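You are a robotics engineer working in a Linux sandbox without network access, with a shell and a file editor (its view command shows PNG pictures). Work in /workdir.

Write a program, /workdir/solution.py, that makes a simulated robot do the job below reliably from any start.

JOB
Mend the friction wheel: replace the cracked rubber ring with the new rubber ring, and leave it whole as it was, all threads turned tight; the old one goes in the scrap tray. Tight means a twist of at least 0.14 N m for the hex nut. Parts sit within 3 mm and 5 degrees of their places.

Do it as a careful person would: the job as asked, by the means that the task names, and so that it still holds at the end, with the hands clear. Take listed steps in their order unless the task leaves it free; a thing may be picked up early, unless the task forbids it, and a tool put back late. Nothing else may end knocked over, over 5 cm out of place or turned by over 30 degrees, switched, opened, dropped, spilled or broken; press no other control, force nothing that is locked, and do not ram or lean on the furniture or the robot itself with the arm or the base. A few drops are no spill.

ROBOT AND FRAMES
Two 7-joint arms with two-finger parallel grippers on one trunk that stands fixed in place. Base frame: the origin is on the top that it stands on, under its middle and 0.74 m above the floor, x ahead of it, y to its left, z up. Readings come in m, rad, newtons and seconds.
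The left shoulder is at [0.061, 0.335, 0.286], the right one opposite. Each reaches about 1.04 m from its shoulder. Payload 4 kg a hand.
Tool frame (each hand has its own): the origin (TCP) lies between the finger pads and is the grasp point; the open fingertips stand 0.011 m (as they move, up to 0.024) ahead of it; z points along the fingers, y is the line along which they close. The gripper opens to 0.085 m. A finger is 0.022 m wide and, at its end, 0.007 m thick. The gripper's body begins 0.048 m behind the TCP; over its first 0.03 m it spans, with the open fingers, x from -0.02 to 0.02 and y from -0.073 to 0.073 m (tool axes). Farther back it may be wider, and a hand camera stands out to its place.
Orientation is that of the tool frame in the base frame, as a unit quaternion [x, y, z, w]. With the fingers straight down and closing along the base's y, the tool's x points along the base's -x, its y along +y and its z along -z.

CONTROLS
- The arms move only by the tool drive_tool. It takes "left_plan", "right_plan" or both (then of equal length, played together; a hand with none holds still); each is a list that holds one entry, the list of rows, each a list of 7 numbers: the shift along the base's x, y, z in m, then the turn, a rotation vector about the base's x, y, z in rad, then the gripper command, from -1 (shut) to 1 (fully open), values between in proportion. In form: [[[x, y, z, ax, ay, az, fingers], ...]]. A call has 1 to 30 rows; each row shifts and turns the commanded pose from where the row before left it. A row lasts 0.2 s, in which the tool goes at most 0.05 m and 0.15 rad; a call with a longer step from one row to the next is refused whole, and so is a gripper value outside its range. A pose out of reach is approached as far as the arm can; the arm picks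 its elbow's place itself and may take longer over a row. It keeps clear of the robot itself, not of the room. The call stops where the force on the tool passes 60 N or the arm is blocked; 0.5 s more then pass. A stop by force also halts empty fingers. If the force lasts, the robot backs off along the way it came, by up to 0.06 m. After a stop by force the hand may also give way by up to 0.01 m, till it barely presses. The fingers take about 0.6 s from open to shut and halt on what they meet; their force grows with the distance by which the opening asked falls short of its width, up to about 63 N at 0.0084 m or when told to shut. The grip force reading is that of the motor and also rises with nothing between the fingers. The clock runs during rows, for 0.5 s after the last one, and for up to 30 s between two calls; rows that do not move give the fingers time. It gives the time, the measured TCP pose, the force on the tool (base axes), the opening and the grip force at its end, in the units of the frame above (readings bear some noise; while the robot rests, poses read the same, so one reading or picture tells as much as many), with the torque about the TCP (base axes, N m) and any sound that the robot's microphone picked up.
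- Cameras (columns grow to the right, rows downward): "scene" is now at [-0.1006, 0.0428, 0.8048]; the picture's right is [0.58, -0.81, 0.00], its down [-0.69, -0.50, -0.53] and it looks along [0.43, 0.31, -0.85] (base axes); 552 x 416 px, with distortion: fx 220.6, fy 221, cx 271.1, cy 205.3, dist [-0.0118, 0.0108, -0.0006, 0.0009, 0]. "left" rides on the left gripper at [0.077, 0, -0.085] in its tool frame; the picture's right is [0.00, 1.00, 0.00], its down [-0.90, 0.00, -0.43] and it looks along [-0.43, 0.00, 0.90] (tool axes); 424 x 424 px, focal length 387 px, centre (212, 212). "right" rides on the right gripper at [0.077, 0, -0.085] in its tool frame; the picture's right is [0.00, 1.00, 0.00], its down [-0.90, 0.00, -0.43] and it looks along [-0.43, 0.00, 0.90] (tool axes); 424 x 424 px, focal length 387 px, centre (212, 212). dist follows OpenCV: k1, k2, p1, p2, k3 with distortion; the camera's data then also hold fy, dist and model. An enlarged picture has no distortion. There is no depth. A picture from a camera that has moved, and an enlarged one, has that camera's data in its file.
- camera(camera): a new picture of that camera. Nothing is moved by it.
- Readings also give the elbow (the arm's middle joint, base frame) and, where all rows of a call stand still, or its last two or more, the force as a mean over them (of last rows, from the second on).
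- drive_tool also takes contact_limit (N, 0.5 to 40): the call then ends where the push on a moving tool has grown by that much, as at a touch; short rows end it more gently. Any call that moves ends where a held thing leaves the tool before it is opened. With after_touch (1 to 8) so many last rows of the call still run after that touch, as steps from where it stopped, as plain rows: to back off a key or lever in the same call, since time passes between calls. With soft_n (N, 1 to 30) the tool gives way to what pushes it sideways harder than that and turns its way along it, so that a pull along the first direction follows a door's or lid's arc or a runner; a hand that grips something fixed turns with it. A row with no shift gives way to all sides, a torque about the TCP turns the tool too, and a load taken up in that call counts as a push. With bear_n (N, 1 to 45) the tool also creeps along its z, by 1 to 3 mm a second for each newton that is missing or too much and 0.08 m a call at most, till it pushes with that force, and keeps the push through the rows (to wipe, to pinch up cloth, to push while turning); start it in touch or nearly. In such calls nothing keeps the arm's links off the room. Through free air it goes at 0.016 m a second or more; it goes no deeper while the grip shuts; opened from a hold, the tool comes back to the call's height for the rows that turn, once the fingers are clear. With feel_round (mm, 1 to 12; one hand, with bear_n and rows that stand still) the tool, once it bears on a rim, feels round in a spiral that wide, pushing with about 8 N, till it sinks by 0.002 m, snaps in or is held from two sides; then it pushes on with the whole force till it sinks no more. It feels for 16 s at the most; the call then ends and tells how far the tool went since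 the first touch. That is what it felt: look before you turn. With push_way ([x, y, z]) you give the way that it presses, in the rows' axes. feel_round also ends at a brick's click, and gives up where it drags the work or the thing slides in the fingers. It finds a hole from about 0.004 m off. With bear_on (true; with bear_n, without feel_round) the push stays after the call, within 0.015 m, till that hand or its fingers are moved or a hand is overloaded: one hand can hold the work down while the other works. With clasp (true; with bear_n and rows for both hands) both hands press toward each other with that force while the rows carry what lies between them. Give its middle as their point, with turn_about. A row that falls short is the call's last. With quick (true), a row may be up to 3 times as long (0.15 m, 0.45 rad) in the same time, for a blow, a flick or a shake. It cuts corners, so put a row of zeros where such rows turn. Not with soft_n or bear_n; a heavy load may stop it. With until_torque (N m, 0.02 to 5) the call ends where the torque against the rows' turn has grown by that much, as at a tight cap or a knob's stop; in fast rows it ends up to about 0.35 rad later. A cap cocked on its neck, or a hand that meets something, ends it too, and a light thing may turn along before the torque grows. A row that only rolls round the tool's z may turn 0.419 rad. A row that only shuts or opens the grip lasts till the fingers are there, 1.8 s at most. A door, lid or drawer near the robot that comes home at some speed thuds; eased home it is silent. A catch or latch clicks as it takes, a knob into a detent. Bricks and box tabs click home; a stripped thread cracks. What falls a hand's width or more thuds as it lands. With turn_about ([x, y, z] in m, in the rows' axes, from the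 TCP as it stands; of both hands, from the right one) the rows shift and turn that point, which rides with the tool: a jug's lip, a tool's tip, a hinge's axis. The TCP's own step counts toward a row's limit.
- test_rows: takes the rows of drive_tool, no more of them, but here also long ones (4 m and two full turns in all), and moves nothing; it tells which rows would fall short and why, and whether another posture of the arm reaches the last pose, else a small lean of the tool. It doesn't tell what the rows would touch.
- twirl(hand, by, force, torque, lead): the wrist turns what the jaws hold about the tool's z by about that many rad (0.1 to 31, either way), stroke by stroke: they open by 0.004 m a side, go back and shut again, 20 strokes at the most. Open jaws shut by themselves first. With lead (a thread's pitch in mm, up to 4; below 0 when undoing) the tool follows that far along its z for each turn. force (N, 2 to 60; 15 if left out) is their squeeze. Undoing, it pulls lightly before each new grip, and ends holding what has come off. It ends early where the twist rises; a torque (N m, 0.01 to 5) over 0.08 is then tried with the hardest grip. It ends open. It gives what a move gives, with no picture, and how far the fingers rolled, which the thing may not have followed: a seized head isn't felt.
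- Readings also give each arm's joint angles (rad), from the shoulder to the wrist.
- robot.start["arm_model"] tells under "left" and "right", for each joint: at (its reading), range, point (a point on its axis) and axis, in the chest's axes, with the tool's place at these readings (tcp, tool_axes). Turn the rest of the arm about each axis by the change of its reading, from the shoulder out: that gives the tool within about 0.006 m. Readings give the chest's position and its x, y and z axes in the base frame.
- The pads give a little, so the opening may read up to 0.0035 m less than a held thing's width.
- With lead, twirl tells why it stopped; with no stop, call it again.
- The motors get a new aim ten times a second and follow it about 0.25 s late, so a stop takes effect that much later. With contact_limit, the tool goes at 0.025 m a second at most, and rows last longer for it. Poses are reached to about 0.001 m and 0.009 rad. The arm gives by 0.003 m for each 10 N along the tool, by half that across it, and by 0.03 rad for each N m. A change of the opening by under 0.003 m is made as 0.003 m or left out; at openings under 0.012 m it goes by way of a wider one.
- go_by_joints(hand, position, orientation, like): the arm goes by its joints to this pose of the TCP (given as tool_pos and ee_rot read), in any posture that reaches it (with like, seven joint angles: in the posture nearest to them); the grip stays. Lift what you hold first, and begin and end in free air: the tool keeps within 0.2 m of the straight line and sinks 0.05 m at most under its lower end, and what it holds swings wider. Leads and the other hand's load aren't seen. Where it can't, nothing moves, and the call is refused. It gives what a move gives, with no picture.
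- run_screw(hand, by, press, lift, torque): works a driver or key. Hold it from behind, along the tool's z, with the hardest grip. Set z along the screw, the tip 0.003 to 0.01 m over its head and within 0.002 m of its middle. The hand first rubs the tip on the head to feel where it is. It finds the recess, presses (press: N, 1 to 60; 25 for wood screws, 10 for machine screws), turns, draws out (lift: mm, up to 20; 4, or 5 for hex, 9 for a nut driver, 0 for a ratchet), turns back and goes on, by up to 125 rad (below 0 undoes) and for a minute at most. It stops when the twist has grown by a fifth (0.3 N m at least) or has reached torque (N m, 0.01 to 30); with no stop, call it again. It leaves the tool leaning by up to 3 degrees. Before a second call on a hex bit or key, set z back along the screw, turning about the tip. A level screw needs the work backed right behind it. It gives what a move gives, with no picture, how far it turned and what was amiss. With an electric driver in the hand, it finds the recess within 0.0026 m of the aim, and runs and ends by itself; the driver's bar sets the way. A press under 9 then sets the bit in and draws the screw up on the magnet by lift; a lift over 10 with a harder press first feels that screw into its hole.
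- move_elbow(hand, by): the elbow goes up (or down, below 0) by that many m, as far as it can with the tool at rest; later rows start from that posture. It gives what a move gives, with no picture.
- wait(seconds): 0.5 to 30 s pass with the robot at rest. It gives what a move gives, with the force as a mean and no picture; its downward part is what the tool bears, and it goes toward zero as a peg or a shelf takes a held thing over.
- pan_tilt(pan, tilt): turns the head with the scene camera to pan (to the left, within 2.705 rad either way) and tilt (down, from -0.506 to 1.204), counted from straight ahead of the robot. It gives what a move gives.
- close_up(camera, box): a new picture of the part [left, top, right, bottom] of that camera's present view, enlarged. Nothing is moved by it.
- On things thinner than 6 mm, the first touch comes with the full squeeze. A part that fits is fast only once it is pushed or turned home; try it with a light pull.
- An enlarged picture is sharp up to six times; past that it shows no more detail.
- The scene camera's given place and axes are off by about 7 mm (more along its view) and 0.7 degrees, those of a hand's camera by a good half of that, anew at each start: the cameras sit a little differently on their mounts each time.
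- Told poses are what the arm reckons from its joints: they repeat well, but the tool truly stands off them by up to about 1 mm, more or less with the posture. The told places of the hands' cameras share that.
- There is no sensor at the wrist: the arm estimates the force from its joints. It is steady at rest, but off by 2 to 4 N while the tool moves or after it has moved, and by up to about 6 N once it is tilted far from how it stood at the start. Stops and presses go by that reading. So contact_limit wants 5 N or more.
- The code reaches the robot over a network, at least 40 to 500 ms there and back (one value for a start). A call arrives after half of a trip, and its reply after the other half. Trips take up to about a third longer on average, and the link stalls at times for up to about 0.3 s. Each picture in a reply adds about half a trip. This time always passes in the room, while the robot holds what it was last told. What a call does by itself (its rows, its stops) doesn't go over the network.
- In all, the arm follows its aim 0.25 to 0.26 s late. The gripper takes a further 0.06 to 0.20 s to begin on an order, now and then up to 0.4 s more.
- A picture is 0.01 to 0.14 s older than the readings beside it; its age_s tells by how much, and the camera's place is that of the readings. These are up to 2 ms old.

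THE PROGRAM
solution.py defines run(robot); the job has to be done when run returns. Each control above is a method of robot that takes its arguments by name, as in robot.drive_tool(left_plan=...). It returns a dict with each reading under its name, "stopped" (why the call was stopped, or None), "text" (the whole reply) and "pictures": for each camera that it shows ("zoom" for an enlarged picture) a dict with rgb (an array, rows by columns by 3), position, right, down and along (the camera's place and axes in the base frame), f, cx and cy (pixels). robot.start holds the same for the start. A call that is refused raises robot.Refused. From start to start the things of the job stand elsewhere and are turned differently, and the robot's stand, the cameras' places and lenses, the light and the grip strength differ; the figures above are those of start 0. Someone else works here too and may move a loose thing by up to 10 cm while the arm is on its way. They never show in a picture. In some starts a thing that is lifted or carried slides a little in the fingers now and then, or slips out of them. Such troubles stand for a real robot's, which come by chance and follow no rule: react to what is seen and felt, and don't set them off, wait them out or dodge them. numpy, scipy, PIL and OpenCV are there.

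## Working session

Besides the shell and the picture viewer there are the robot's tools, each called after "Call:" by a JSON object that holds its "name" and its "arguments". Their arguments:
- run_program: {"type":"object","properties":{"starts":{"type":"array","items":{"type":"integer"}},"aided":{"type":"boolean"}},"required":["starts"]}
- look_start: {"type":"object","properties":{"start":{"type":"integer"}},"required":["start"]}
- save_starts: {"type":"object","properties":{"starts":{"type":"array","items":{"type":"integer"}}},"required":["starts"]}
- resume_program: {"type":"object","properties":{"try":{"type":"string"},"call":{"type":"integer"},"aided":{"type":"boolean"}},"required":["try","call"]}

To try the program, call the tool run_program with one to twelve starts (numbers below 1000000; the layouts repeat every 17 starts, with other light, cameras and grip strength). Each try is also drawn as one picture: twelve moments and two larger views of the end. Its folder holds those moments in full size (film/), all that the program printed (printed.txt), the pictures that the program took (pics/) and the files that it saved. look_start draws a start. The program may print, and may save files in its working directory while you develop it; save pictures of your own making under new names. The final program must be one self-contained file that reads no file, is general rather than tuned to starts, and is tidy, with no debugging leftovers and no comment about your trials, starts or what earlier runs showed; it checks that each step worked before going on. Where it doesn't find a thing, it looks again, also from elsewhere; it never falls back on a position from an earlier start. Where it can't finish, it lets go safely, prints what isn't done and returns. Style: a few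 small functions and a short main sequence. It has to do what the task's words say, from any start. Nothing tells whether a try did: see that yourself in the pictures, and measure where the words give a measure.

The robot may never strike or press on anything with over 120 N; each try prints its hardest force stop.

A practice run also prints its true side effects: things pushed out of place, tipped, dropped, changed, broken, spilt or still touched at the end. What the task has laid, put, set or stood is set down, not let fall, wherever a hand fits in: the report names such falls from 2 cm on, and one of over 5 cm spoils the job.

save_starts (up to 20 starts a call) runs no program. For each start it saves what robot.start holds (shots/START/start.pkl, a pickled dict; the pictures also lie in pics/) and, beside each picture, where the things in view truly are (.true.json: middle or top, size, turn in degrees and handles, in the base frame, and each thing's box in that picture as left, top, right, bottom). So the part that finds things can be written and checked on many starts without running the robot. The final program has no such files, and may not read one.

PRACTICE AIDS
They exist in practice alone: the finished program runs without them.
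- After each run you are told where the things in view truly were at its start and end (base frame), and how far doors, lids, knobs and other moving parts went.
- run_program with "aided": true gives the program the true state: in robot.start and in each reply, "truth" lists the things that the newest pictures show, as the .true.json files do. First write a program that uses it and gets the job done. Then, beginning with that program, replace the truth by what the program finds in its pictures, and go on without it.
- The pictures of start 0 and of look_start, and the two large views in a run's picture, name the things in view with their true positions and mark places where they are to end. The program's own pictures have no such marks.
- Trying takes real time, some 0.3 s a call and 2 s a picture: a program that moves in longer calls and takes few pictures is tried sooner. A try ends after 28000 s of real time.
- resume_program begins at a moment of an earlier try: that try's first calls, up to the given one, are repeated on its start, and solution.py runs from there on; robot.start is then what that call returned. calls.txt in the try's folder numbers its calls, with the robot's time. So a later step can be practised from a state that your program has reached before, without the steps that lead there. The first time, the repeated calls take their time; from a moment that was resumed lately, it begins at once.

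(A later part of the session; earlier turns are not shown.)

Call:
{"name": "run_program", "arguments": {"starts": [29,46,63,80,97,114,131,148,165,182,199,216], "aided": true}}

```text
start 29: the program crashed; ended at 33 s after 16 calls; force stops 0; side effects: none; picture: runs/022_start29/film.png
truly, at the start (base frame, m): new rubber ring middle [0.309, -0.401, 0.007], turned 178.0 degrees; side plate middle [0.2, -0.22, 0.056], turned 90.0 degrees; hex nut middle [0.165, -0.22, 0.055], turned 90.0 degrees; hex nut middle [0.217, -0.19, 0.055], turned 90.0 degrees; cracked rubber ring middle [0.2, -0.22, 0.04], turned 90.0 degrees; scrap top [0.288, 0.053, 0.004], turned 115.0 degrees; scrap tray middle [0.288, 0.053, 0.015], turned 115.0 degrees
truly, at the end (base frame, m): new rubber ring middle [0.309, -0.401, 0.007], turned 178.0 degrees; side plate middle [0.2, -0.22, 0.056], turned 90.0 degrees; hex nut middle [0.165, -0.22, 0.055], turned 90.0 degrees; hex nut middle [0.217, -0.25, 0.055], turned 90.0 degrees; hex nut middle [0.217, -0.19, 0.055], turned 90.0 degrees; cracked rubber ring middle [0.2, -0.22, 0.04], turned 90.0 degrees; scrap top [0.288, 0.053, 0.004], turned 115.0 degrees; socket wrench middle [0.074, -0.117, 0.057], turned 69.0 degrees; wrench stand middle [0.074, -0.117, 0.019], turned 69.0 degrees; scrap tray middle [0.288, 0.053, 0.015], turned 115.0 degrees
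Traceback (most recent call last):
  File "solution.py", line 6, in run
    try: f(robot,W,L,R)
         ~^^^^^^^^^^^^^
  File "solution.py", line 43, in ring
    H.go(dict(point=at(N+[0,0.0545],0.15),yaw=0,width=0.034)); H.snap((name,'scrap tray'))
    ~~~~^^^^^^^^^^^^^^^^^^^^^^^^^^^^^^^^^^^^^^^^^^^^^^^^^^^^^
  File "/workdir/core.py", line 57, in go
    if 'out of reach' in s.state['text'] or stopped and not {'contact_limit','bear_n','until_torque'}&set(opt): raise Trouble(head(s.state))
                                                                                                                ^^^^^^^^^^^^^^^^^^^^^^^^^^^^
core.Trouble: left hand out of reach, approached as far as the arm can: row 17 (row 17: joint 4 at its end (1 is at the shoulder); short by 0.014 m and 0.0 rad)

During handling of the above exception, another exception occurred:

Traceback (most recent call last):
  File "solution.py", line 11, in run
    H.tip=np.zeros(3); H.go(dict(width=0.05),dict(point=H.point+[0,0,0.1]))
                       ~~~~^^^^^^^^^^^^^^^^^^^^^^^^^^^^^^^^^^^^^^^^^^^^^^^^
  File "/workdir/core.py", line 57, in go
    if 'out of reach' in s.state['text'] or stopped and not {'contact_limit','bear_n','until_torque'}&set(opt): raise Trouble(head(s.state))
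                                                                                                                ^^^^^^^^^^^^^^^^^^^^^^^^^^^^
core.Trouble: left hand out of reach, approached as far as the arm can: row 2 (row 2: joint 4 at its end (1 is at the shoulder); short by 0.03 m and 0.0 rad)

start 46: the program crashed; ended at 94 s after 52 calls; force stops 0; side effects: none; picture: runs/022_start46/film.png
truly, at the start (base frame, m): new rubber ring middle [0.309, -0.401, 0.007], turned 178.0 degrees; side plate middle [0.2, -0.22, 0.056], turned 90.0 degrees; cracked rubber ring middle [0.2, -0.22, 0.04], turned 90.0 degrees; scrap top [0.288, 0.053, 0.004], turned 115.0 degrees; scrap tray middle [0.288, 0.053, 0.015], turned 115.0 degrees
truly, at the end (base frame, m): new rubber ring middle [0.309, -0.401, 0.007], turned 178.0 degrees; side plate middle [0.2, -0.22, 0.056], turned 90.0 degrees; hex nut middle [0.165, -0.22, 0.055], turned 136.0 degrees; hex nut middle [0.218, -0.25, 0.055], turned 137.0 degrees; cracked rubber ring middle [0.2, -0.22, 0.04], turned 90.0 degrees; scrap top [0.288, 0.053, 0.004], turned 115.0 degrees; socket wrench middle [0.074, -0.116, 0.057], turned 69.0 degrees; wrench stand middle [0.074, -0.117, 0.019], turned 69.0 degrees; scrap tray middle [0.288, 0.053, 0.015], turned 115.0 degrees
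Traceback (most recent call last):
  File "solution.py", line 6, in run
    try: f(robot,W,L,R)
         ~^^^^^^^^^^^^^
  File "solution.py", line 43, in ring
    H.go(dict(point=at(N+[0,0.0545],0.15),yaw=0,width=0.034)); H.snap((name,'scrap tray'))
    ~~~~^^^^^^^^^^^^^^^^^^^^^^^^^^^^^^^^^^^^^^^^^^^^^^^^^^^^^
  File "/workdir/core.py", line 57, in go
    if 'out of reach' in s.state['text'] or stopped and not {'contact_limit','bear_n','until_torque'}&set(opt): raise Trouble(head(s.state))
                                                                                                                ^^^^^^^^^^^^^^^^^^^^^^^^^^^^
core.Trouble: left hand out of reach, approached as far as the arm can: row 17 (row 17: joint 4 at its end (1 is at the shoulder); short by 0.012 m and 0.0 rad)

During handling of the above exception, another exception occurred:

Traceback (most recent call last):
  File "solution.py", line 11, in run
    H.tip=np.zeros(3); H.go(dict(width=0.05),dict(point=H.point+[0,0,0.1]))
                       ~~~~^^^^^^^^^^^^^^^^^^^^^^^^^^^^^^^^^^^^^^^^^^^^^^^^
  File "/workdir/core.py", line 57, in go
    if 'out of reach' in s.state['text'] or stopped and not {'contact_limit','bear_n','until_torque'}&set(opt): raise Trouble(head(s.state))
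                                                                                                                ^^^^^^^^^^^^^^^^^^^^^^^^^^^^
core.Trouble: left hand out of reach, approached as far as the arm can: row 2 (row 2: joint 4 at its end (1 is at the shoulder); short by 0.031 m and 0.0 rad)

start 63: the program crashed; ended at 101 s after 51 calls; force stops 0; side effects: none; picture: runs/022_start63/film.png
truly, at the start (base frame, m): new rubber ring middle [0.309, -0.401, 0.007], turned 178.0 degrees; side plate middle [0.2, -0.22, 0.056], turned 90.0 degrees; cracked rubber ring middle [0.2, -0.22, 0.04], turned 90.0 degrees; scrap top [0.288, 0.053, 0.004], turned 115.0 degrees; scrap tray middle [0.288, 0.053, 0.015], turned 115.0 degrees
truly, at the end (base frame, m): new rubber ring middle [0.309, -0.401, 0.007], turned 178.0 degrees; side plate middle [0.2, -0.22, 0.056], turned 90.0 degrees; hex nut middle [0.165, -0.22, 0.055], turned 138.0 degrees; hex nut middle [0.217, -0.25, 0.055], turned 140.0 degrees; hex nut middle [0.217, -0.19, 0.055], turned 138.0 degrees; cracked rubber ring middle [0.2, -0.22, 0.04], turned 90.0 degrees; scrap top [0.288, 0.053, 0.004], turned 115.0 degrees; socket wrench middle [0.074, -0.117, 0.057], turned 69.0 degrees; wrench stand middle [0.074, -0.117, 0.019], turned 69.0 degrees; scrap tray middle [0.288, 0.053, 0.015], turned 115.0 degrees
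Traceback (most recent call last):
  File "solution.py", line 6, in run
    try: f(robot,W,L,R)
         ~^^^^^^^^^^^^^
  File "solution.py", line 43, in ring
    H.go(dict(point=at(N+[0,0.0545],0.15),yaw=0,width=0.034)); H.snap((name,'scrap tray'))
    ~~~~^^^^^^^^^^^^^^^^^^^^^^^^^^^^^^^^^^^^^^^^^^^^^^^^^^^^^
  File "/workdir/core.py", line 57, in go
    if 'out of reach' in s.state['text'] or stopped and not {'contact_limit','bear_n','until_torque'}&set(opt): raise Trouble(head(s.state))
                                                                                                                ^^^^^^^^^^^^^^^^^^^^^^^^^^^^
core.Trouble: left hand out of reach, approached as far as the arm can: row 17 (row 17: joint 4 at its end (1 is at the shoulder); short by 0.011 m and 0.0 rad)

During handling of the above exception, another exception occurred:

Traceback (most recent call last):
  File "solution.py", line 11, in run
    H.tip=np.zeros(3); H.go(dict(width=0.05),dict(point=H.point+[0,0,0.1]))
                       ~~~~^^^^^^^^^^^^^^^^^^^^^^^^^^^^^^^^^^^^^^^^^^^^^^^^
  File "/workdir/core.py", line 57, in go
    if 'out of reach' in s.state['text'] or stopped and not {'contact_limit','bear_n','until_torque'}&set(opt): raise Trouble(head(s.state))
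                                                                                                                ^^^^^^^^^^^^^^^^^^^^^^^^^^^^
core.Trouble: left hand out of reach, approached as far as the arm can: row 2 (row 2: joint 4 at its end (1 is at the shoulder); short by 0.023 m and 0.0 rad)

start 80: the program crashed; ended at 50 s after 30 calls; force stops 1, the hardest at 71 N; side effects: none; picture: runs/022_start80/film.png
truly, at the start (base frame, m): new rubber ring middle [0.309, -0.401, 0.007], turned 178.0 degrees; side plate middle [0.2, -0.22, 0.056], turned 90.0 degrees; cracked rubber ring middle [0.2, -0.22, 0.04], turned 90.0 degrees; scrap top [0.288, 0.053, 0.004], turned 115.0 degrees; scrap tray middle [0.288, 0.053, 0.015], turned 115.0 degrees
truly, at the end (base frame, m): new rubber ring middle [0.309, -0.401, 0.007], turned 178.0 degrees; side plate middle [0.2, -0.22, 0.056], turned 90.0 degrees; hex nut middle [0.165, -0.22, 0.055], turned 90.0 degrees; hex nut middle [0.217, -0.25, 0.055], turned 90.0 degrees; cracked rubber ring middle [0.2, -0.22, 0.04], turned 90.0 degrees; scrap top [0.288, 0.053, 0.004], turned 115.0 degrees; socket wrench middle [0.309, -0.25, 0.009], turned 129.0 degrees; wrench stand middle [0.074, -0.117, 0.019], turned 69.0 degrees; scrap tray middle [0.288, 0.053, 0.015], turned 115.0 degrees
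Traceback (most recent call last):
  File "solution.py", line 6, in run
    try: f(robot,W,L,R)
         ~^^^^^^^^^^^^^
  File "solution.py", line 43, in ring
    H.go(dict(point=at(N+[0,0.0545],0.15),yaw=0,width=0.034)); H.snap((name,'scrap tray'))
    ~~~~^^^^^^^^^^^^^^^^^^^^^^^^^^^^^^^^^^^^^^^^^^^^^^^^^^^^^
  File "/workdir/core.py", line 57, in go
    if 'out of reach' in s.state['text'] or stopped and not {'contact_limit','bear_n','until_torque'}&set(opt): raise Trouble(head(s.state))
                                                                                                                ^^^^^^^^^^^^^^^^^^^^^^^^^^^^
core.Trouble: left hand out of reach, approached as far as the arm can: row 17 (row 17: joint 4 at its end (1 is at the shoulder); short by 0.012 m and 0.0 rad)

During handling of the above exception, another exception occurred:

Traceback (most recent call last):
  File "solution.py", line 11, in run
    H.tip=np.zeros(3); H.go(dict(width=0.05),dict(point=H.point+[0,0,0.1]))
                       ~~~~^^^^^^^^^^^^^^^^^^^^^^^^^^^^^^^^^^^^^^^^^^^^^^^^
  File "/workdir/core.py", line 57, in go
    if 'out of reach' in s.state['text'] or stopped and not {'contact_limit','bear_n','until_torque'}&set(opt): raise Trouble(head(s.state))
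                                                                                                                ^^^^^^^^^^^^^^^^^^^^^^^^^^^^
core.Trouble: left hand out of reach, approached as far as the arm can: row 2 (row 2: joint 4 at its end (1 is at the shoulder); short by 0.034 m and 0.0 rad)

start 97: the program crashed; ended at 104 s after 53 calls; force stops 0; side effects: none; picture: runs/022_start97/film.png
truly, at the start (base frame, m): new rubber ring middle [0.309, -0.401, 0.007], turned 178.0 degrees; side plate middle [0.2, -0.22, 0.056], turned 90.0 degrees; cracked rubber ring middle [0.2, -0.22, 0.04], turned 90.0 degrees; scrap top [0.288, 0.053, 0.004], turned 115.0 degrees; scrap tray middle [0.288, 0.053, 0.015], turned 115.0 degrees
truly, at the end (base frame, m): new rubber ring middle [0.309, -0.401, 0.007], turned 178.0 degrees; side plate middle [0.2, -0.22, 0.056], turned 90.0 degrees; hex nut middle [0.165, -0.22, 0.055], turned 135.0 degrees; hex nut middle [0.217, -0.25, 0.055], turned 135.0 degrees; cracked rubber ring middle [0.2, -0.22, 0.04], turned 90.0 degrees; scrap top [0.288, 0.053, 0.004], turned 115.0 degrees; socket wrench middle [0.073, -0.116, 0.057], turned 69.0 degrees; wrench stand middle [0.074, -0.117, 0.019], turned 69.0 degrees; scrap tray middle [0.288, 0.053, 0.015], turned 115.0 degrees
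Traceback (most recent call last):
  File "solution.py", line 6, in run
    try: f(robot,W,L,R)
         ~^^^^^^^^^^^^^
  File "solution.py", line 43, in ring
    H.go(dict(point=at(N+[0,0.0545],0.15),yaw=0,width=0.034)); H.snap((name,'scrap tray'))
    ~~~~^^^^^^^^^^^^^^^^^^^^^^^^^^^^^^^^^^^^^^^^^^^^^^^^^^^^^
  File "/workdir/core.py", line 57, in go
    if 'out of reach' in s.state['text'] or stopped and not {'contact_limit','bear_n','until_torque'}&set(opt): raise Trouble(head(s.state))
                                                                                                                ^^^^^^^^^^^^^^^^^^^^^^^^^^^^
core.Trouble: left hand out of reach, approached as far as the arm can: row 17 (row 17: joint 4 at its end (1 is at the shoulder); short by 0.012 m and 0.0 rad)

During handling of the above exception, another exception occurred:

Traceback (most recent call last):
  File "solution.py", line 11, in run
    H.tip=np.zeros(3); H.go(dict(width=0.05),dict(point=H.point+[0,0,0.1]))
                       ~~~~^^^^^^^^^^^^^^^^^^^^^^^^^^^^^^^^^^^^^^^^^^^^^^^^
  File "/workdir/core.py", line 57, in go
    if 'out of reach' in s.state['text'] or stopped and not {'contact_limit','bear_n','until_torque'}&set(opt): raise Trouble(head(s.state))
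                                                                                                                ^^^^^^^^^^^^^^^^^^^^^^^^^^^^
core.Trouble: left hand out of reach, approached as far as the arm can: row 2 (row 2: joint 4 at its end (1 is at the shoulder); short by 0.031 m and 0.0 rad)

start 114: the program crashed; ended at 111 s after 51 calls; force stops 0; side effects: none; picture: runs/022_start114/film.png
truly, at the start (base frame, m): new rubber ring middle [0.309, -0.401, 0.007], turned 178.0 degrees; side plate middle [0.2, -0.22, 0.056], turned 90.0 degrees; hex nut middle [0.165, -0.22, 0.055], turned 90.0 degrees; hex nut middle [0.217, -0.25, 0.055], turned 90.0 degrees; cracked rubber ring middle [0.2, -0.22, 0.04], turned 90.0 degrees; scrap top [0.288, 0.053, 0.004], turned 115.0 degrees; scrap tray middle [0.288, 0.053, 0.015], turned 115.0 degrees
truly, at the end (base frame, m): new rubber ring middle [0.309, -0.401, 0.007], turned 178.0 degrees; side plate middle [0.2, -0.22, 0.056], turned 90.0 degrees; hex nut middle [0.165, -0.22, 0.055], turned 136.0 degrees; hex nut middle [0.217, -0.25, 0.055], turned 136.0 degrees; cracked rubber ring middle [0.2, -0.22, 0.04], turned 90.0 degrees; scrap top [0.288, 0.053, 0.004], turned 115.0 degrees; socket wrench middle [0.074, -0.116, 0.057], turned 69.0 degrees; wrench stand middle [0.074, -0.117, 0.019], turned 69.0 degrees; scrap tray middle [0.288, 0.053, 0.015], turned 115.0 degrees
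Traceback (most recent call last):
  File "solution.py", line 6, in run
    try: f(robot,W,L,R)
         ~^^^^^^^^^^^^^
  File "solution.py", line 43, in ring
    H.go(dict(point=at(N+[0,0.0545],0.15),yaw=0,width=0.034)); H.snap((name,'scrap tray'))
    ~~~~^^^^^^^^^^^^^^^^^^^^^^^^^^^^^^^^^^^^^^^^^^^^^^^^^^^^^
  File "/workdir/core.py", line 57, in go
    if 'out of reach' in s.state['text'] or stopped and not {'contact_limit','bear_n','until_torque'}&set(opt): raise Trouble(head(s.state))
                                                                                                                ^^^^^^^^^^^^^^^^^^^^^^^^^^^^
core.Trouble: left hand out of reach, approached as far as the arm can: row 17 (row 17: joint 4 at its end (1 is at the shoulder); short by 0.011 m and 0.0 rad)

During handling of the above exception, another exception occurred:

Traceback (most recent call last):
  File "solution.py", line 11, in run
    H.tip=np.zeros(3); H.go(dict(width=0.05),dict(point=H.point+[0,0,0.1]))
                       ~~~~^^^^^^^^^^^^^^^^^^^^^^^^^^^^^^^^^^^^^^^^^^^^^^^^
  File "/workdir/core.py", line 57, in go
    if 'out of reach' in s.state['text'] or stopped and not {'contact_limit','bear_n','until_torque'}&set(opt): raise Trouble(head(s.state))
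                                                                                                                ^^^^^^^^^^^^^^^^^^^^^^^^^^^^
core.Trouble: left hand out of reach, approached as far as the arm can: row 2 (row 2: joint 4 at its end (1 is at the shoulder); short by 0.031 m and 0.0 rad)

start 131: the program crashed; ended at 38 s after 16 calls; force stops 0; side effects: none; picture: runs/022_start131/film.png
truly, at the start (base frame, m): new rubber ring middle [0.309, -0.401, 0.007], turned 178.0 degrees; side plate middle [0.2, -0.22, 0.056], turned 90.0 degrees; cracked rubber ring middle [0.2, -0.22, 0.04], turned 90.0 degrees; scrap top [0.288, 0.053, 0.004], turned 115.0 degrees; scrap tray middle [0.288, 0.053, 0.015], turned 115.0 degrees
truly, at the end (base frame, m): new rubber ring middle [0.309, -0.401, 0.007], turned 178.0 degrees; side plate middle [0.2, -0.22, 0.056], turned 90.0 degrees; hex nut middle [0.165, -0.22, 0.055], turned 90.0 degrees; hex nut middle [0.217, -0.25, 0.055], turned 90.0 degrees; cracked rubber ring middle [0.2, -0.22, 0.04], turned 90.0 degrees; scrap top [0.288, 0.053, 0.004], turned 115.0 degrees; socket wrench middle [0.074, -0.117, 0.057], turned 69.0 degrees; wrench stand middle [0.074, -0.117, 0.019], turned 69.0 degrees; scrap tray middle [0.288, 0.053, 0.015], turned 115.0 degrees
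Traceback (most recent call last):
  File "solution.py", line 6, in run
    try: f(robot,W,L,R)
         ~^^^^^^^^^^^^^
  File "solution.py", line 43, in ring
    H.go(dict(point=at(N+[0,0.0545],0.15),yaw=0,width=0.034)); H.snap((name,'scrap tray'))
    ~~~~^^^^^^^^^^^^^^^^^^^^^^^^^^^^^^^^^^^^^^^^^^^^^^^^^^^^^
  File "/workdir/core.py", line 57, in go
    if 'out of reach' in s.state['text'] or stopped and not {'contact_limit','bear_n','until_torque'}&set(opt): raise Trouble(head(s.state))
                                                                                                                ^^^^^^^^^^^^^^^^^^^^^^^^^^^^
core.Trouble: left hand out of reach, approached as far as the arm can: row 17 (row 17: joint 4 at its end (1 is at the shoulder); short by 0.011 m and 0.0 rad)

During handling of the above exception, another exception occurred:

Traceback (most recent call last):
  File "solution.py", line 11, in run
    H.tip=np.zeros(3); H.go(dict(width=0.05),dict(point=H.point+[0,0,0.1]))
                       ~~~~^^^^^^^^^^^^^^^^^^^^^^^^^^^^^^^^^^^^^^^^^^^^^^^^
  File "/workdir/core.py", line 57, in go
    if 'out of reach' in s.state['text'] or stopped and not {'contact_limit','bear_n','until_torque'}&set(opt): raise Trouble(head(s.state))
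                                                                                                                ^^^^^^^^^^^^^^^^^^^^^^^^^^^^
core.Trouble: left hand out of reach, approached as far as the arm can: row 2 (row 2: joint 4 at its end (1 is at the shoulder); short by 0.031 m and 0.0 rad)

start 148: the program crashed; ended at 91 s after 52 calls; force stops 0; side effects: none; picture: runs/022_start148/film.png
truly, at the start (base frame, m): new rubber ring middle [0.309, -0.401, 0.007], turned 178.0 degrees; side plate middle [0.2, -0.22, 0.056], turned 90.0 degrees; cracked rubber ring middle [0.2, -0.22, 0.04], turned 90.0 degrees; scrap top [0.288, 0.053, 0.004], turned 115.0 degrees; scrap tray middle [0.288, 0.053, 0.015], turned 115.0 degrees
truly, at the end (base frame, m): new rubber ring middle [0.309, -0.401, 0.007], turned 178.0 degrees; side plate middle [0.2, -0.22, 0.056], turned 90.0 degrees; hex nut middle [0.217, -0.25, 0.055], turned 136.0 degrees; hex nut middle [0.217, -0.19, 0.055], turned 135.0 degrees; cracked rubber ring middle [0.2, -0.22, 0.04], turned 90.0 degrees; scrap top [0.288, 0.053, 0.004], turned 115.0 degrees; socket wrench middle [0.073, -0.116, 0.057], turned 69.0 degrees; wrench stand middle [0.074, -0.117, 0.019], turned 69.0 degrees; scrap tray middle [0.288, 0.053, 0.015], turned 115.0 degrees
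Traceback (most recent call last):
  File "solution.py", line 6, in run
    try: f(robot,W,L,R)
         ~^^^^^^^^^^^^^
  File "solution.py", line 43, in ring
    H.go(dict(point=at(N+[0,0.0545],0.15),yaw=0,width=0.034)); H.snap((name,'scrap tray'))
    ~~~~^^^^^^^^^^^^^^^^^^^^^^^^^^^^^^^^^^^^^^^^^^^^^^^^^^^^^
  File "/workdir/core.py", line 57, in go
    if 'out of reach' in s.state['text'] or stopped and not {'contact_limit','bear_n','until_torque'}&set(opt): raise Trouble(head(s.state))
                                                                                                                ^^^^^^^^^^^^^^^^^^^^^^^^^^^^
core.Trouble: left hand out of reach, approached as far as the arm can: row 17 (row 17: joint 4 at its end (1 is at the shoulder); short by 0.011 m and 0.0 rad)

During handling of the above exception, another exception occurred:

Traceback (most recent call last):
  File "solution.py", line 11, in run
    H.tip=np.zeros(3); H.go(dict(width=0.05),dict(point=H.point+[0,0,0.1]))
                       ~~~~^^^^^^^^^^^^^^^^^^^^^^^^^^^^^^^^^^^^^^^^^^^^^^^^
  File "/workdir/core.py", line 57, in go
    if 'out of reach' in s.state['text'] or stopped and not {'contact_limit','bear_n','until_torque'}&set(opt): raise Trouble(head(s.state))
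                                                                                                                ^^^^^^^^^^^^^^^^^^^^^^^^^^^^
core.Trouble: left hand out of reach, approached as far as the arm can: row 2 (row 2: joint 4 at its end (1 is at the shoulder); short by 0.031 m and 0.0 rad)

start 165: the program crashed; ended at 90 s after 53 calls; force stops 0; side effects: none; picture: runs/022_start165/film.png
truly, at the start (base frame, m): new rubber ring middle [0.309, -0.401, 0.007], turned 178.0 degrees; side plate middle [0.2, -0.22, 0.056], turned 90.0 degrees; cracked rubber ring middle [0.2, -0.22, 0.04], turned 90.0 degrees; scrap top [0.288, 0.053, 0.004], turned 115.0 degrees; scrap tray middle [0.288, 0.053, 0.015], turned 115.0 degrees
truly, at the end (base frame, m): new rubber ring middle [0.309, -0.401, 0.007], turned 178.0 degrees; side plate middle [0.2, -0.22, 0.056], turned 90.0 degrees; hex nut middle [0.165, -0.22, 0.055], turned 136.0 degrees; hex nut middle [0.217, -0.25, 0.055], turned 136.0 degrees; hex nut middle [0.217, -0.19, 0.055], turned 136.0 degrees; cracked rubber ring middle [0.2, -0.22, 0.04], turned 90.0 degrees; scrap top [0.288, 0.053, 0.004], turned 115.0 degrees; socket wrench middle [0.074, -0.116, 0.057], turned 69.0 degrees; wrench stand middle [0.074, -0.117, 0.019], turned 69.0 degrees; scrap tray middle [0.288, 0.053, 0.015], turned 115.0 degrees
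Traceback (most recent call last):
  File "solution.py", line 6, in run
    try: f(robot,W,L,R)
         ~^^^^^^^^^^^^^
  File "solution.py", line 43, in ring
    H.go(dict(point=at(N+[0,0.0545],0.15),yaw=0,width=0.034)); H.snap((name,'scrap tray'))
    ~~~~^^^^^^^^^^^^^^^^^^^^^^^^^^^^^^^^^^^^^^^^^^^^^^^^^^^^^
  File "/workdir/core.py", line 57, in go
    if 'out of reach' in s.state['text'] or stopped and not {'contact_limit','bear_n','until_torque'}&set(opt): raise Trouble(head(s.state))
                                                                                                                ^^^^^^^^^^^^^^^^^^^^^^^^^^^^
core.Trouble: left hand out of reach, approached as far as the arm can: row 17 (row 17: joint 4 at its end (1 is at the shoulder); short by 0.014 m and 0.0 rad)

During handling of the above exception, another exception occurred:

Traceback (most recent call last):
  File "solution.py", line 11, in run
    H.tip=np.zeros(3); H.go(dict(width=0.05),dict(point=H.point+[0,0,0.1]))
                       ~~~~^^^^^^^^^^^^^^^^^^^^^^^^^^^^^^^^^^^^^^^^^^^^^^^^
  File "/workdir/core.py", line 57, in go
    if 'out of reach' in s.state['text'] or stopped and not {'contact_limit','bear_n','until_torque'}&set(opt): raise Trouble(head(s.state))
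                                                                                                                ^^^^^^^^^^^^^^^^^^^^^^^^^^^^
core.Trouble: left hand out of reach, approached as far as the arm can: row 2 (row 2: joint 4 at its end (1 is at the shoulder); short by 0.023 m and 0.0 rad)

start 182: the program crashed; ended at 47 s after 26 calls; force stops 0; side effects: none; picture: runs/022_start182/film.png
truly, at the start (base frame, m): new rubber ring middle [0.309, -0.401, 0.007], turned 178.0 degrees; side plate middle [0.2, -0.22, 0.056], turned 90.0 degrees; cracked rubber ring middle [0.2, -0.22, 0.04], turned 90.0 degrees; scrap top [0.288, 0.053, 0.004], turned 115.0 degrees; scrap tray middle [0.288, 0.053, 0.015], turned 115.0 degrees
truly, at the end (base frame, m): new rubber ring middle [0.309, -0.401, 0.007], turned 178.0 degrees; side plate middle [0.2, -0.22, 0.056], turned 90.0 degrees; hex nut middle [0.165, -0.22, 0.055], turned 90.0 degrees; hex nut middle [0.217, -0.25, 0.055], turned 90.0 degrees; cracked rubber ring middle [0.2, -0.22, 0.04], turned 90.0 degrees; scrap top [0.288, 0.053, 0.004], turned 115.0 degrees; socket wrench middle [0.074, -0.118, 0.057], turned 69.0 degrees; wrench stand middle [0.074, -0.117, 0.019], turned 69.0 degrees; scrap tray middle [0.288, 0.053, 0.015], turned 115.0 degrees
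Traceback (most recent call last):
  File "solution.py", line 6, in run
    try: f(robot,W,L,R)
         ~^^^^^^^^^^^^^
  File "solution.py", line 43, in ring
    H.go(dict(point=at(N+[0,0.0545],0.15),yaw=0,width=0.034)); H.snap((name,'scrap tray'))
    ~~~~^^^^^^^^^^^^^^^^^^^^^^^^^^^^^^^^^^^^^^^^^^^^^^^^^^^^^
  File "/workdir/core.py", line 57, in go
    if 'out of reach' in s.state['text'] or stopped and not {'contact_limit','bear_n','until_torque'}&set(opt): raise Trouble(head(s.state))
                                                                                                                ^^^^^^^^^^^^^^^^^^^^^^^^^^^^
core.Trouble: left hand out of reach, approached as far as the arm can: row 17 (row 17: joint 4 at its end (1 is at the shoulder); short by 0.011 m and 0.0 rad)

During handling of the above exception, another exception occurred:

Traceback (most recent call last):
  File "solution.py", line 11, in run
    H.tip=np.zeros(3); H.go(dict(width=0.05),dict(point=H.point+[0,0,0.1]))
                       ~~~~^^^^^^^^^^^^^^^^^^^^^^^^^^^^^^^^^^^^^^^^^^^^^^^^
  File "/workdir/core.py", line 57, in go
    if 'out of reach' in s.state['text'] or stopped and not {'contact_limit','bear_n','until_torque'}&set(opt): raise Trouble(head(s.state))
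                                                                                                                ^^^^^^^^^^^^^^^^^^^^^^^^^^^^
core.Trouble: left hand out of reach, approached as far as the arm can: row 2 (row 2: joint 4 at its end (1 is at the shoulder); short by 0.031 m and 0.0 rad)

start 199: the program crashed; ended at 101 s after 52 calls; force stops 0; side effects: none; picture: runs/022_start199/film.png
truly, at the start (base frame, m): new rubber ring middle [0.309, -0.401, 0.007], turned 178.0 degrees; side plate middle [0.2, -0.22, 0.056], turned 90.0 degrees; cracked rubber ring middle [0.2, -0.22, 0.04], turned 90.0 degrees; scrap top [0.288, 0.053, 0.004], turned 115.0 degrees; scrap tray middle [0.288, 0.053, 0.015], turned 115.0 degrees
truly, at the end (base frame, m): new rubber ring middle [0.309, -0.401, 0.007], turned 178.0 degrees; side plate middle [0.2, -0.22, 0.056], turned 90.0 degrees; hex nut middle [0.165, -0.22, 0.055], turned 135.0 degrees; hex nut middle [0.217, -0.25, 0.055], turned 135.0 degrees; hex nut middle [0.217, -0.19, 0.055], turned 136.0 degrees; cracked rubber ring middle [0.2, -0.22, 0.04], turned 90.0 degrees; scrap top [0.288, 0.053, 0.004], turned 115.0 degrees; socket wrench middle [0.074, -0.117, 0.057], turned 69.0 degrees; wrench stand middle [0.074, -0.117, 0.019], turned 69.0 degrees; scrap tray middle [0.288, 0.053, 0.015], turned 115.0 degrees
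Traceback (most recent call last):
  File "solution.py", line 6, in run
    try: f(robot,W,L,R)
         ~^^^^^^^^^^^^^
  File "solution.py", line 43, in ring
    H.go(dict(point=at(N+[0,0.0545],0.15),yaw=0,width=0.034)); H.snap((name,'scrap tray'))
    ~~~~^^^^^^^^^^^^^^^^^^^^^^^^^^^^^^^^^^^^^^^^^^^^^^^^^^^^^
  File "/workdir/core.py", line 57, in go
    if 'out of reach' in s.state['text'] or stopped and not {'contact_limit','bear_n','until_torque'}&set(opt): raise Trouble(head(s.state))
                                                                                                                ^^^^^^^^^^^^^^^^^^^^^^^^^^^^
core.Trouble: left hand out of reach, approached as far as the arm can: row 17 (row 17: joint 4 at its end (1 is at the shoulder); short by 0.011 m and 0.0 rad)

During handling of the above exception, another exception occurred:

Traceback (most recent call last):
  File "solution.py", line 11, in run
    H.tip=np.zeros(3); H.go(dict(width=0.05),dict(point=H.point+[0,0,0.1]))
                       ~~~~^^^^^^^^^^^^^^^^^^^^^^^^^^^^^^^^^^^^^^^^^^^^^^^^
  File "/workdir/core.py", line 57, in go
    if 'out of reach' in s.state['text'] or stopped and not {'contact_limit','bear_n','until_torque'}&set(opt): raise Trouble(head(s.state))
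                                                                                                                ^^^^^^^^^^^^^^^^^^^^^^^^^^^^
core.Trouble: left hand out of reach, approached as far as the arm can: row 2 (row 2: joint 4 at its end (1 is at the shoulder); short by 0.031 m and 0.0 rad)

start 216: the program crashed; ended at 94 s after 51 calls; force stops 0; side effects: none; picture: runs/022_start216/film.png
truly, at the start (base frame, m): new rubber ring middle [0.309, -0.401, 0.007], turned 178.0 degrees; side plate middle [0.2, -0.22, 0.056], turned 90.0 degrees; cracked rubber ring middle [0.2, -0.22, 0.04], turned 90.0 degrees; scrap top [0.288, 0.053, 0.004], turned 115.0 degrees; scrap tray middle [0.288, 0.053, 0.015], turned 115.0 degrees
truly, at the end (base frame, m): new rubber ring middle [0.309, -0.401, 0.007], turned 178.0 degrees; side plate middle [0.2, -0.22, 0.056], turned 90.0 degrees; hex nut middle [0.217, -0.25, 0.055], turned 136.0 degrees; hex nut middle [0.217, -0.19, 0.055], turned 136.0 degrees; cracked rubber ring middle [0.2, -0.22, 0.04], turned 90.0 degrees; scrap top [0.288, 0.053, 0.004], turned 115.0 degrees; socket wrench middle [0.074, -0.117, 0.057], turned 69.0 degrees; wrench stand middle [0.074, -0.117, 0.019], turned 69.0 degrees; scrap tray middle [0.288, 0.053, 0.015], turned 115.0 degrees
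Traceback (most recent call last):
  File "solution.py", line 6, in run
    try: f(robot,W,L,R)
         ~^^^^^^^^^^^^^
  File "solution.py", line 43, in ring
    H.go(dict(point=at(N+[0,0.0545],0.15),yaw=0,width=0.034)); H.snap((name,'scrap tray'))
    ~~~~^^^^^^^^^^^^^^^^^^^^^^^^^^^^^^^^^^^^^^^^^^^^^^^^^^^^^
  File "/workdir/core.py", line 57, in go
    if 'out of reach' in s.state['text'] or stopped and not {'contact_limit','bear_n','until_torque'}&set(opt): raise Trouble(head(s.state))
                                                                                                                ^^^^^^^^^^^^^^^^^^^^^^^^^^^^
core.Trouble: left hand out of reach, approached as far as the arm can: row 17 (row 17: joint 4 at its end (1 is at the shoulder); short by 0.014 m and 0.0 rad)

During handling of the above exception, another exception occurred:

Traceback (most recent call last):
  File "solution.py", line 11, in run
    H.tip=np.zeros(3); H.go(dict(width=0.05),dict(point=H.point+[0,0,0.1]))
                       ~~~~^^^^^^^^^^^^^^^^^^^^^^^^^^^^^^^^^^^^^^^^^^^^^^^^
  File "/workdir/core.py", line 57, in go
    if 'out of reach' in s.state['text'] or stopped and not {'contact_limit','bear_n','until_torque'}&set(opt): raise Trouble(head(s.state))
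                                                                                                                ^^^^^^^^^^^^^^^^^^^^^^^^^^^^
core.Trouble: left hand out of reach, approached as far as the arm can: row 2 (row 2: joint 4 at its end (1 is at the shoulder); short by 0.021 m and 0.0 rad)
```

```bash
cd /workdir && for d in runs/022*; do echo == $d; grep -v "force on the tool changed" $d/log.txt | grep -v TRUE | awk '{k=$4 $5 $6 $7 $8 $9 $10 $11 $12; if ($1!="REL" || k!=p) print; p=k}' | cut -c1-110 | sed 's/REL //' | head -14; done
```

```text
== runs/022_start114
grip t=28 [17. -0. 36.] yaw -1 tilt 0 w 0.0155 gf 61.5
over t=39 [18. -1. 36.] yaw 0 tilt 0 w 0.0155 gf 61.9
over t=55 [17. -0. 36.] yaw 0 tilt 0 w 0.0155 gf 61.9
over t=72 [17. -1. 36.] yaw 0 tilt 1 w 0.0155 gf 61.9
back t=87 [17. -0. 36.] yaw 0 tilt 1 w 0.0155 gf 61.1
 l t=103 pt [ 0.3096 -0.3358  0.1501] e [ 0.6 10.9  0.1] er [-0.5 -0.1 -0.1] yaw 0 F [-0.3  1.  -0.3] Tz 0.15 
TROUBLE left hand out of reach, approached as far as the arm can: row 17 (row 17: joint 4 at its end (1 is at 
 l t=111 pt [ 0.3084 -0.3339  0.1772] e [ -1.2   1.7 -97.4] er [-0.3 -0.1 -0. ] yaw -0 F [-0.1  1.7  0.4] Tz 0
== runs/022_start131
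  reach0 r t=16 pt [ 0.1773 -0.1324  0.202 ] e [103.3 -15.4  42. ] er [10.9 -3.9 -0.2] yaw 69 F [ 1.5 -0.7  2.
TROUBLE right hand out of reach, approached as far as the arm can: row 4 (row 4: joint 1 at its end (1 is at t
 l t=32 pt [ 0.3092 -0.3352  0.1508] e [ 0.2 11.5  0.8] er [-0.5  0.   0.1] yaw 0 F [-1.4 -0.3 -0.6] Tz 0.04 w
TROUBLE left hand out of reach, approached as far as the arm can: row 17 (row 17: joint 4 at its end (1 is at 
 l t=38 pt [ 0.3083 -0.3334  0.1779] e [ -0.9   1.6 -97.4] er [-0.2 -0.3  0. ] yaw 0 F [-1.4 -0.9 -0.2] Tz 0.0
== runs/022_start148
grip t=22 [17.  0. 36.] yaw 0 tilt 0 w 0.0156 gf 61.2
up t=26 [17.  1. 36.] yaw 0 tilt 1 w 0.0156 gf 61.7
over t=31 [17. -0. 36.] yaw 0 tilt 0 w 0.0156 gf 61.6
over t=44 [17.  0. 35.] yaw 0 tilt 0 w 0.0156 gf 61.4
over t=58 [17.  0. 36.] yaw 0 tilt 0 w 0.0156 gf 61.7
back t=71 [17. -0. 37.] yaw 0 tilt 1 w 0.0156 gf 61.6
 l t=86 pt [ 0.3096 -0.3355  0.1497] e [ 0.5 11.2 -0.3] er [-0.5 -0.2  0. ] yaw 0 F [-1.1  0.9  0.8] Tz -0.09 
TROUBLE left hand out of reach, approached as far as the arm can: row 17 (row 17: joint 4 at its end (1 is at 
 l t=91 pt [ 0.3096 -0.334   0.1771] e [  0.1   1.3 -97.1] er [-0.3 -0.  -0. ] yaw 0 F [-1.2  0.9 -0.3] Tz -0.
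== runs/022_start165
grip t=22 [17.  0. 36.] yaw 0 tilt 0 w 0.0156 gf 72.9
up t=25 [17. -0. 36.] yaw 0 tilt 0 w 0.0156 gf 72.8
over t=31 [17.  0. 36.] yaw 0 tilt 0 w 0.0156 gf 73.1
over t=46 [17. -0. 36.] yaw 0 tilt 0 w 0.0156 gf 72.8
over t=59 [17.  0. 37.] yaw 0 tilt 0 w 0.0156 gf 72.4
back t=71 [18. -0. 36.] yaw 0 tilt 0 w 0.0156 gf 72.9
 l t=86 pt [ 0.3097 -0.3317  0.153 ] e [ 0.7 14.8  3. ] er [ 0. -0.  0.] yaw 0 F [0.1 0.6 0.6] Tz 0.02 w 0.034
TROUBLE left hand out of reach, approached as far as the arm can: row 17 (row 17: joint 4 at its end (1 is at 
 l t=90 pt [ 0.3092 -0.331   0.1889] e [ -0.5   0.7 -88.6] er [-0.3 -0.2 -0. ] yaw 0 F [-0.7 -0.1 -0.4] Tz -0.
== runs/022_start182
grip t=25 [17.  0. 36.] yaw 0 tilt 0 w 0.0156 gf 59.8
 r t=27 pt [ 0.0749 -0.117   0.0663] e [  0.4   0.  -13.7] er [-0.  -0.3 -0.1] yaw 69 F [-0.5 -1.4 -0.5] Tz -0
TROUBLE stopped in row 7 (right hand): the held thing left the tool; the commanded pose is now the measured on
 l t=42 pt [ 0.309  -0.3354  0.1498] e [-0.  11.3 -0.2] er [-0.5  0.  -0.1] yaw 0 F [ 2.2 -0.3  0.7] Tz 0.0 w 
TROUBLE left hand out of reach, approached as far as the arm can: row 17 (row 17: joint 4 at its end (1 is at 
 l t=47 pt [ 0.3078 -0.3334  0.1771] e [ -1.2   1.8 -97.2] er [-0.2 -0.3  0. ] yaw -0 F [ 2.  -0.1 -0.6] Tz 0.
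== runs/022_start199
grip t=23 [17. -0. 37.] yaw 0 tilt 0 w 0.0155 gf 69.9
up t=27 [17. -0. 37.] yaw 0 tilt 1 w 0.0155 gf 70.8
over t=33 [17. -0. 37.] yaw 0 tilt 0 w 0.0155 gf 70.4
over t=49 [17. -0. 37.] yaw 1 tilt 1 w 0.0155 gf 70.9
over t=64 [17. -1. 37.] yaw 0 tilt 1 w 0.0155 gf 70.4
back t=79 [17.  0. 37.] yaw 0 tilt 1 w 0.0155 gf 70.2
 l t=94 pt [ 0.31   -0.3342  0.152 ] e [ 1.  12.5  2. ] er [-0.5 -0.  -0. ] yaw 0 F [ 0.4  0.3 -1. ] Tz -0.05 
TROUBLE left hand out of reach, approached as far as the arm can: row 17 (row 17: joint 4 at its end (1 is at 
 l t=100 pt [ 0.3093 -0.3326  0.1792] e [ -0.7   1.4 -97.3] er [-0.1 -0.2 -0. ] yaw 0 F [ 0.1  0.4 -1.6] Tz 0.
== runs/022_start216
grip t=22 [17. -0. 37.] yaw 0 tilt 0 w 0.0157 gf 56.3
up t=26 [17.  0. 36.] yaw 0 tilt 1 w 0.0157 gf 56.8
over t=33 [17. -0. 37.] yaw 0 tilt 1 w 0.0157 gf 57.0
over t=47 [17.  0. 37.] yaw 0 tilt 1 w 0.0157 gf 56.8
back t=74 [17. -1. 36.] yaw 0 tilt 1 w 0.0157 gf 56.8
 l t=88 pt [ 0.309  -0.3321  0.1526] e [-0.1 14.4  2.6] er [ 0.1 -0.3  0.2] yaw 0 F [0.2 1.1 0.2] Tz -0.05 w 0
TROUBLE left hand out of reach, approached as far as the arm can: row 17 (row 17: joint 4 at its end (1 is at 
 l t=94 pt [ 0.3079 -0.3308  0.1902] e [ -1.    1.3 -86.9] er [-0.3 -0.1 -0. ] yaw 0 F [ 0.4 -0.5 -1. ] Tz -0.
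== runs/022_start29
  reach0 r t=15 pt [ 0.1744 -0.1334  0.2012] e [100.4 -16.4  41.2] er [10.9 -3.9 -0.2] yaw 69 F [ 1.9 -1.2  0.
TROUBLE right hand out of reach, approached as far as the arm can: row 4 (row 4: joint 1 at its end (1 is at t
 l t=29 pt [ 0.3105 -0.3328  0.1533] e [ 1.5 13.8  3.3] er [-0.3 -0.1  0.1] yaw 0 F [ 0.7 -0.1 -0.1] Tz -0.09 
TROUBLE left hand out of reach, approached as far as the arm can: row 17 (row 17: joint 4 at its end (1 is at 
 l t=33 pt [ 0.3105 -0.3309  0.1813] e [  0.    1.8 -96.5] er [-0.2  0.1 -0. ] yaw 0 F [ 0.5  0.4 -1.2] Tz -0.
== runs/022_start46
grip t=24 [17. -0. 36.] yaw 0 tilt 0 w 0.0156 gf 55.2
over t=33 [17.  1. 36.] yaw 0 tilt 0 w 0.0156 gf 54.8
over t=47 [17.  0. 36.] yaw 0 tilt 0 w 0.0156 gf 54.8
over t=61 [17. -0. 36.] yaw 0 tilt 1 w 0.0156 gf 54.4
 l t=89 pt [ 0.3072 -0.3359  0.1501] e [-1.8 10.8  0.1] er [-0.5 -0.  -0.3] yaw 0 F [1.4 0.2 1.9] Tz -0.18 w 0
TROUBLE left hand out of reach, approached as far as the arm can: row 17 (row 17: joint 4 at its end (1 is at 
 l t=94 pt [ 0.3069 -0.3342  0.177 ] e [ -0.3   1.5 -97.6] er [-0.3 -0.1 -0. ] yaw -0 F [ 0.9 -0.2  1.5] Tz -0
== runs/022_start63
grip t=23 [17. -0. 37.] yaw 0 tilt 0 w 0.0155 gf 56.4
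up t=27 [17. -0. 37.] yaw 0 tilt 1 w 0.0155 gf 56.4
over t=36 [17. -1. 36.] yaw 0 tilt 1 w 0.0155 gf 57.2
over t=51 [17. -0. 37.] yaw 0 tilt 0 w 0.0155 gf 56.6
over t=65 [17. -1. 37.] yaw 0 tilt 0 w 0.0155 gf 56.9
back t=78 [16. -0. 37.] yaw 0 tilt 0 w 0.0155 gf 56.7
 l t=94 pt [ 0.3087 -0.3346  0.15  ] e [-0.4 12.   0. ] er [-0.3 -0.2  0. ] yaw 0 F [-0.4 -0.5  1.1] Tz -0.23 
TROUBLE left hand out of reach, approached as far as the arm can: row 17 (row 17: joint 4 at its end (1 is at 
 l t=101 pt [ 0.3085 -0.3322  0.185 ] e [ -0.1   2.3 -89.5] er [-0.5 -0.1 -0. ] yaw 0 F [ 0.  -1.4  0.2] Tz -0
== runs/022_start80
grip t=22 [17. -0. 37.] yaw 0 tilt 0 w 0.0157 gf 65.9
up t=25 [24. -0. 49.] yaw 0 tilt 3 w 0.0159 gf 65.9
  reach2 r t=31 pt [ 0.2179 -0.1891  0.073 ] e [0.7 0.3 9. ] er [ 0.2  0.2 -0. ] yaw 0 F [1.  1.1 6. ] Tz -0.0
TROUBLE stopped in row 2 (right hand): the force on the tool passed its limit at 71 N (the readings are from a
 l t=46 pt [ 0.3106 -0.3352  0.1517] e [ 1.5 11.5  1.7] er [-0.6 -0.2 -0.2] yaw 0 F [-1.5  0.3  0.9] Tz 0.01 w
TROUBLE left hand out of reach, approached as far as the arm can: row 17 (row 17: joint 4 at its end (1 is at 
 l t=50 pt [ 0.3095 -0.3342  0.1756] e [  -1.     0.8 -100.6] er [-0.3  0.  -0. ] yaw -0 F [-1.3 -0.1  0.4] Tz
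== runs/022_start97
grip t=25 [17. -0. 37.] yaw 0 tilt 0 w 0.0156 gf 68.9
up t=29 [18.  1. 37.] yaw 0 tilt 0 w 0.0156 gf 68.6
over t=38 [18.  0. 37.] yaw 0 tilt 0 w 0.0156 gf 69.3
over t=52 [17. -0. 37.] yaw 0 tilt 0 w 0.0156 gf 68.5
over t=66 [18.  0. 37.] yaw 0 tilt 1 w 0.0156 gf 68.5
back t=81 [18.  0. 37.] yaw 0 tilt 0 w 0.0156 gf 68.5
 l t=98 pt [ 0.31   -0.3354  0.1498] e [ 1.  11.3 -0.2] er [-0.5 -0.1  0.3] yaw 0 F [1.3 0.2 0.5] Tz 0.06 w 0.
TROUBLE left hand out of reach, approached as far as the arm can: row 17 (row 17: joint 4 at its end (1 is at 
 l t=104 pt [ 0.3095 -0.334   0.1773] e [ -0.5   1.2 -97. ] er [-0.2 -0.3 -0.5] yaw 0 F [ 1.2 -0.2  0.3] Tz 0.
```

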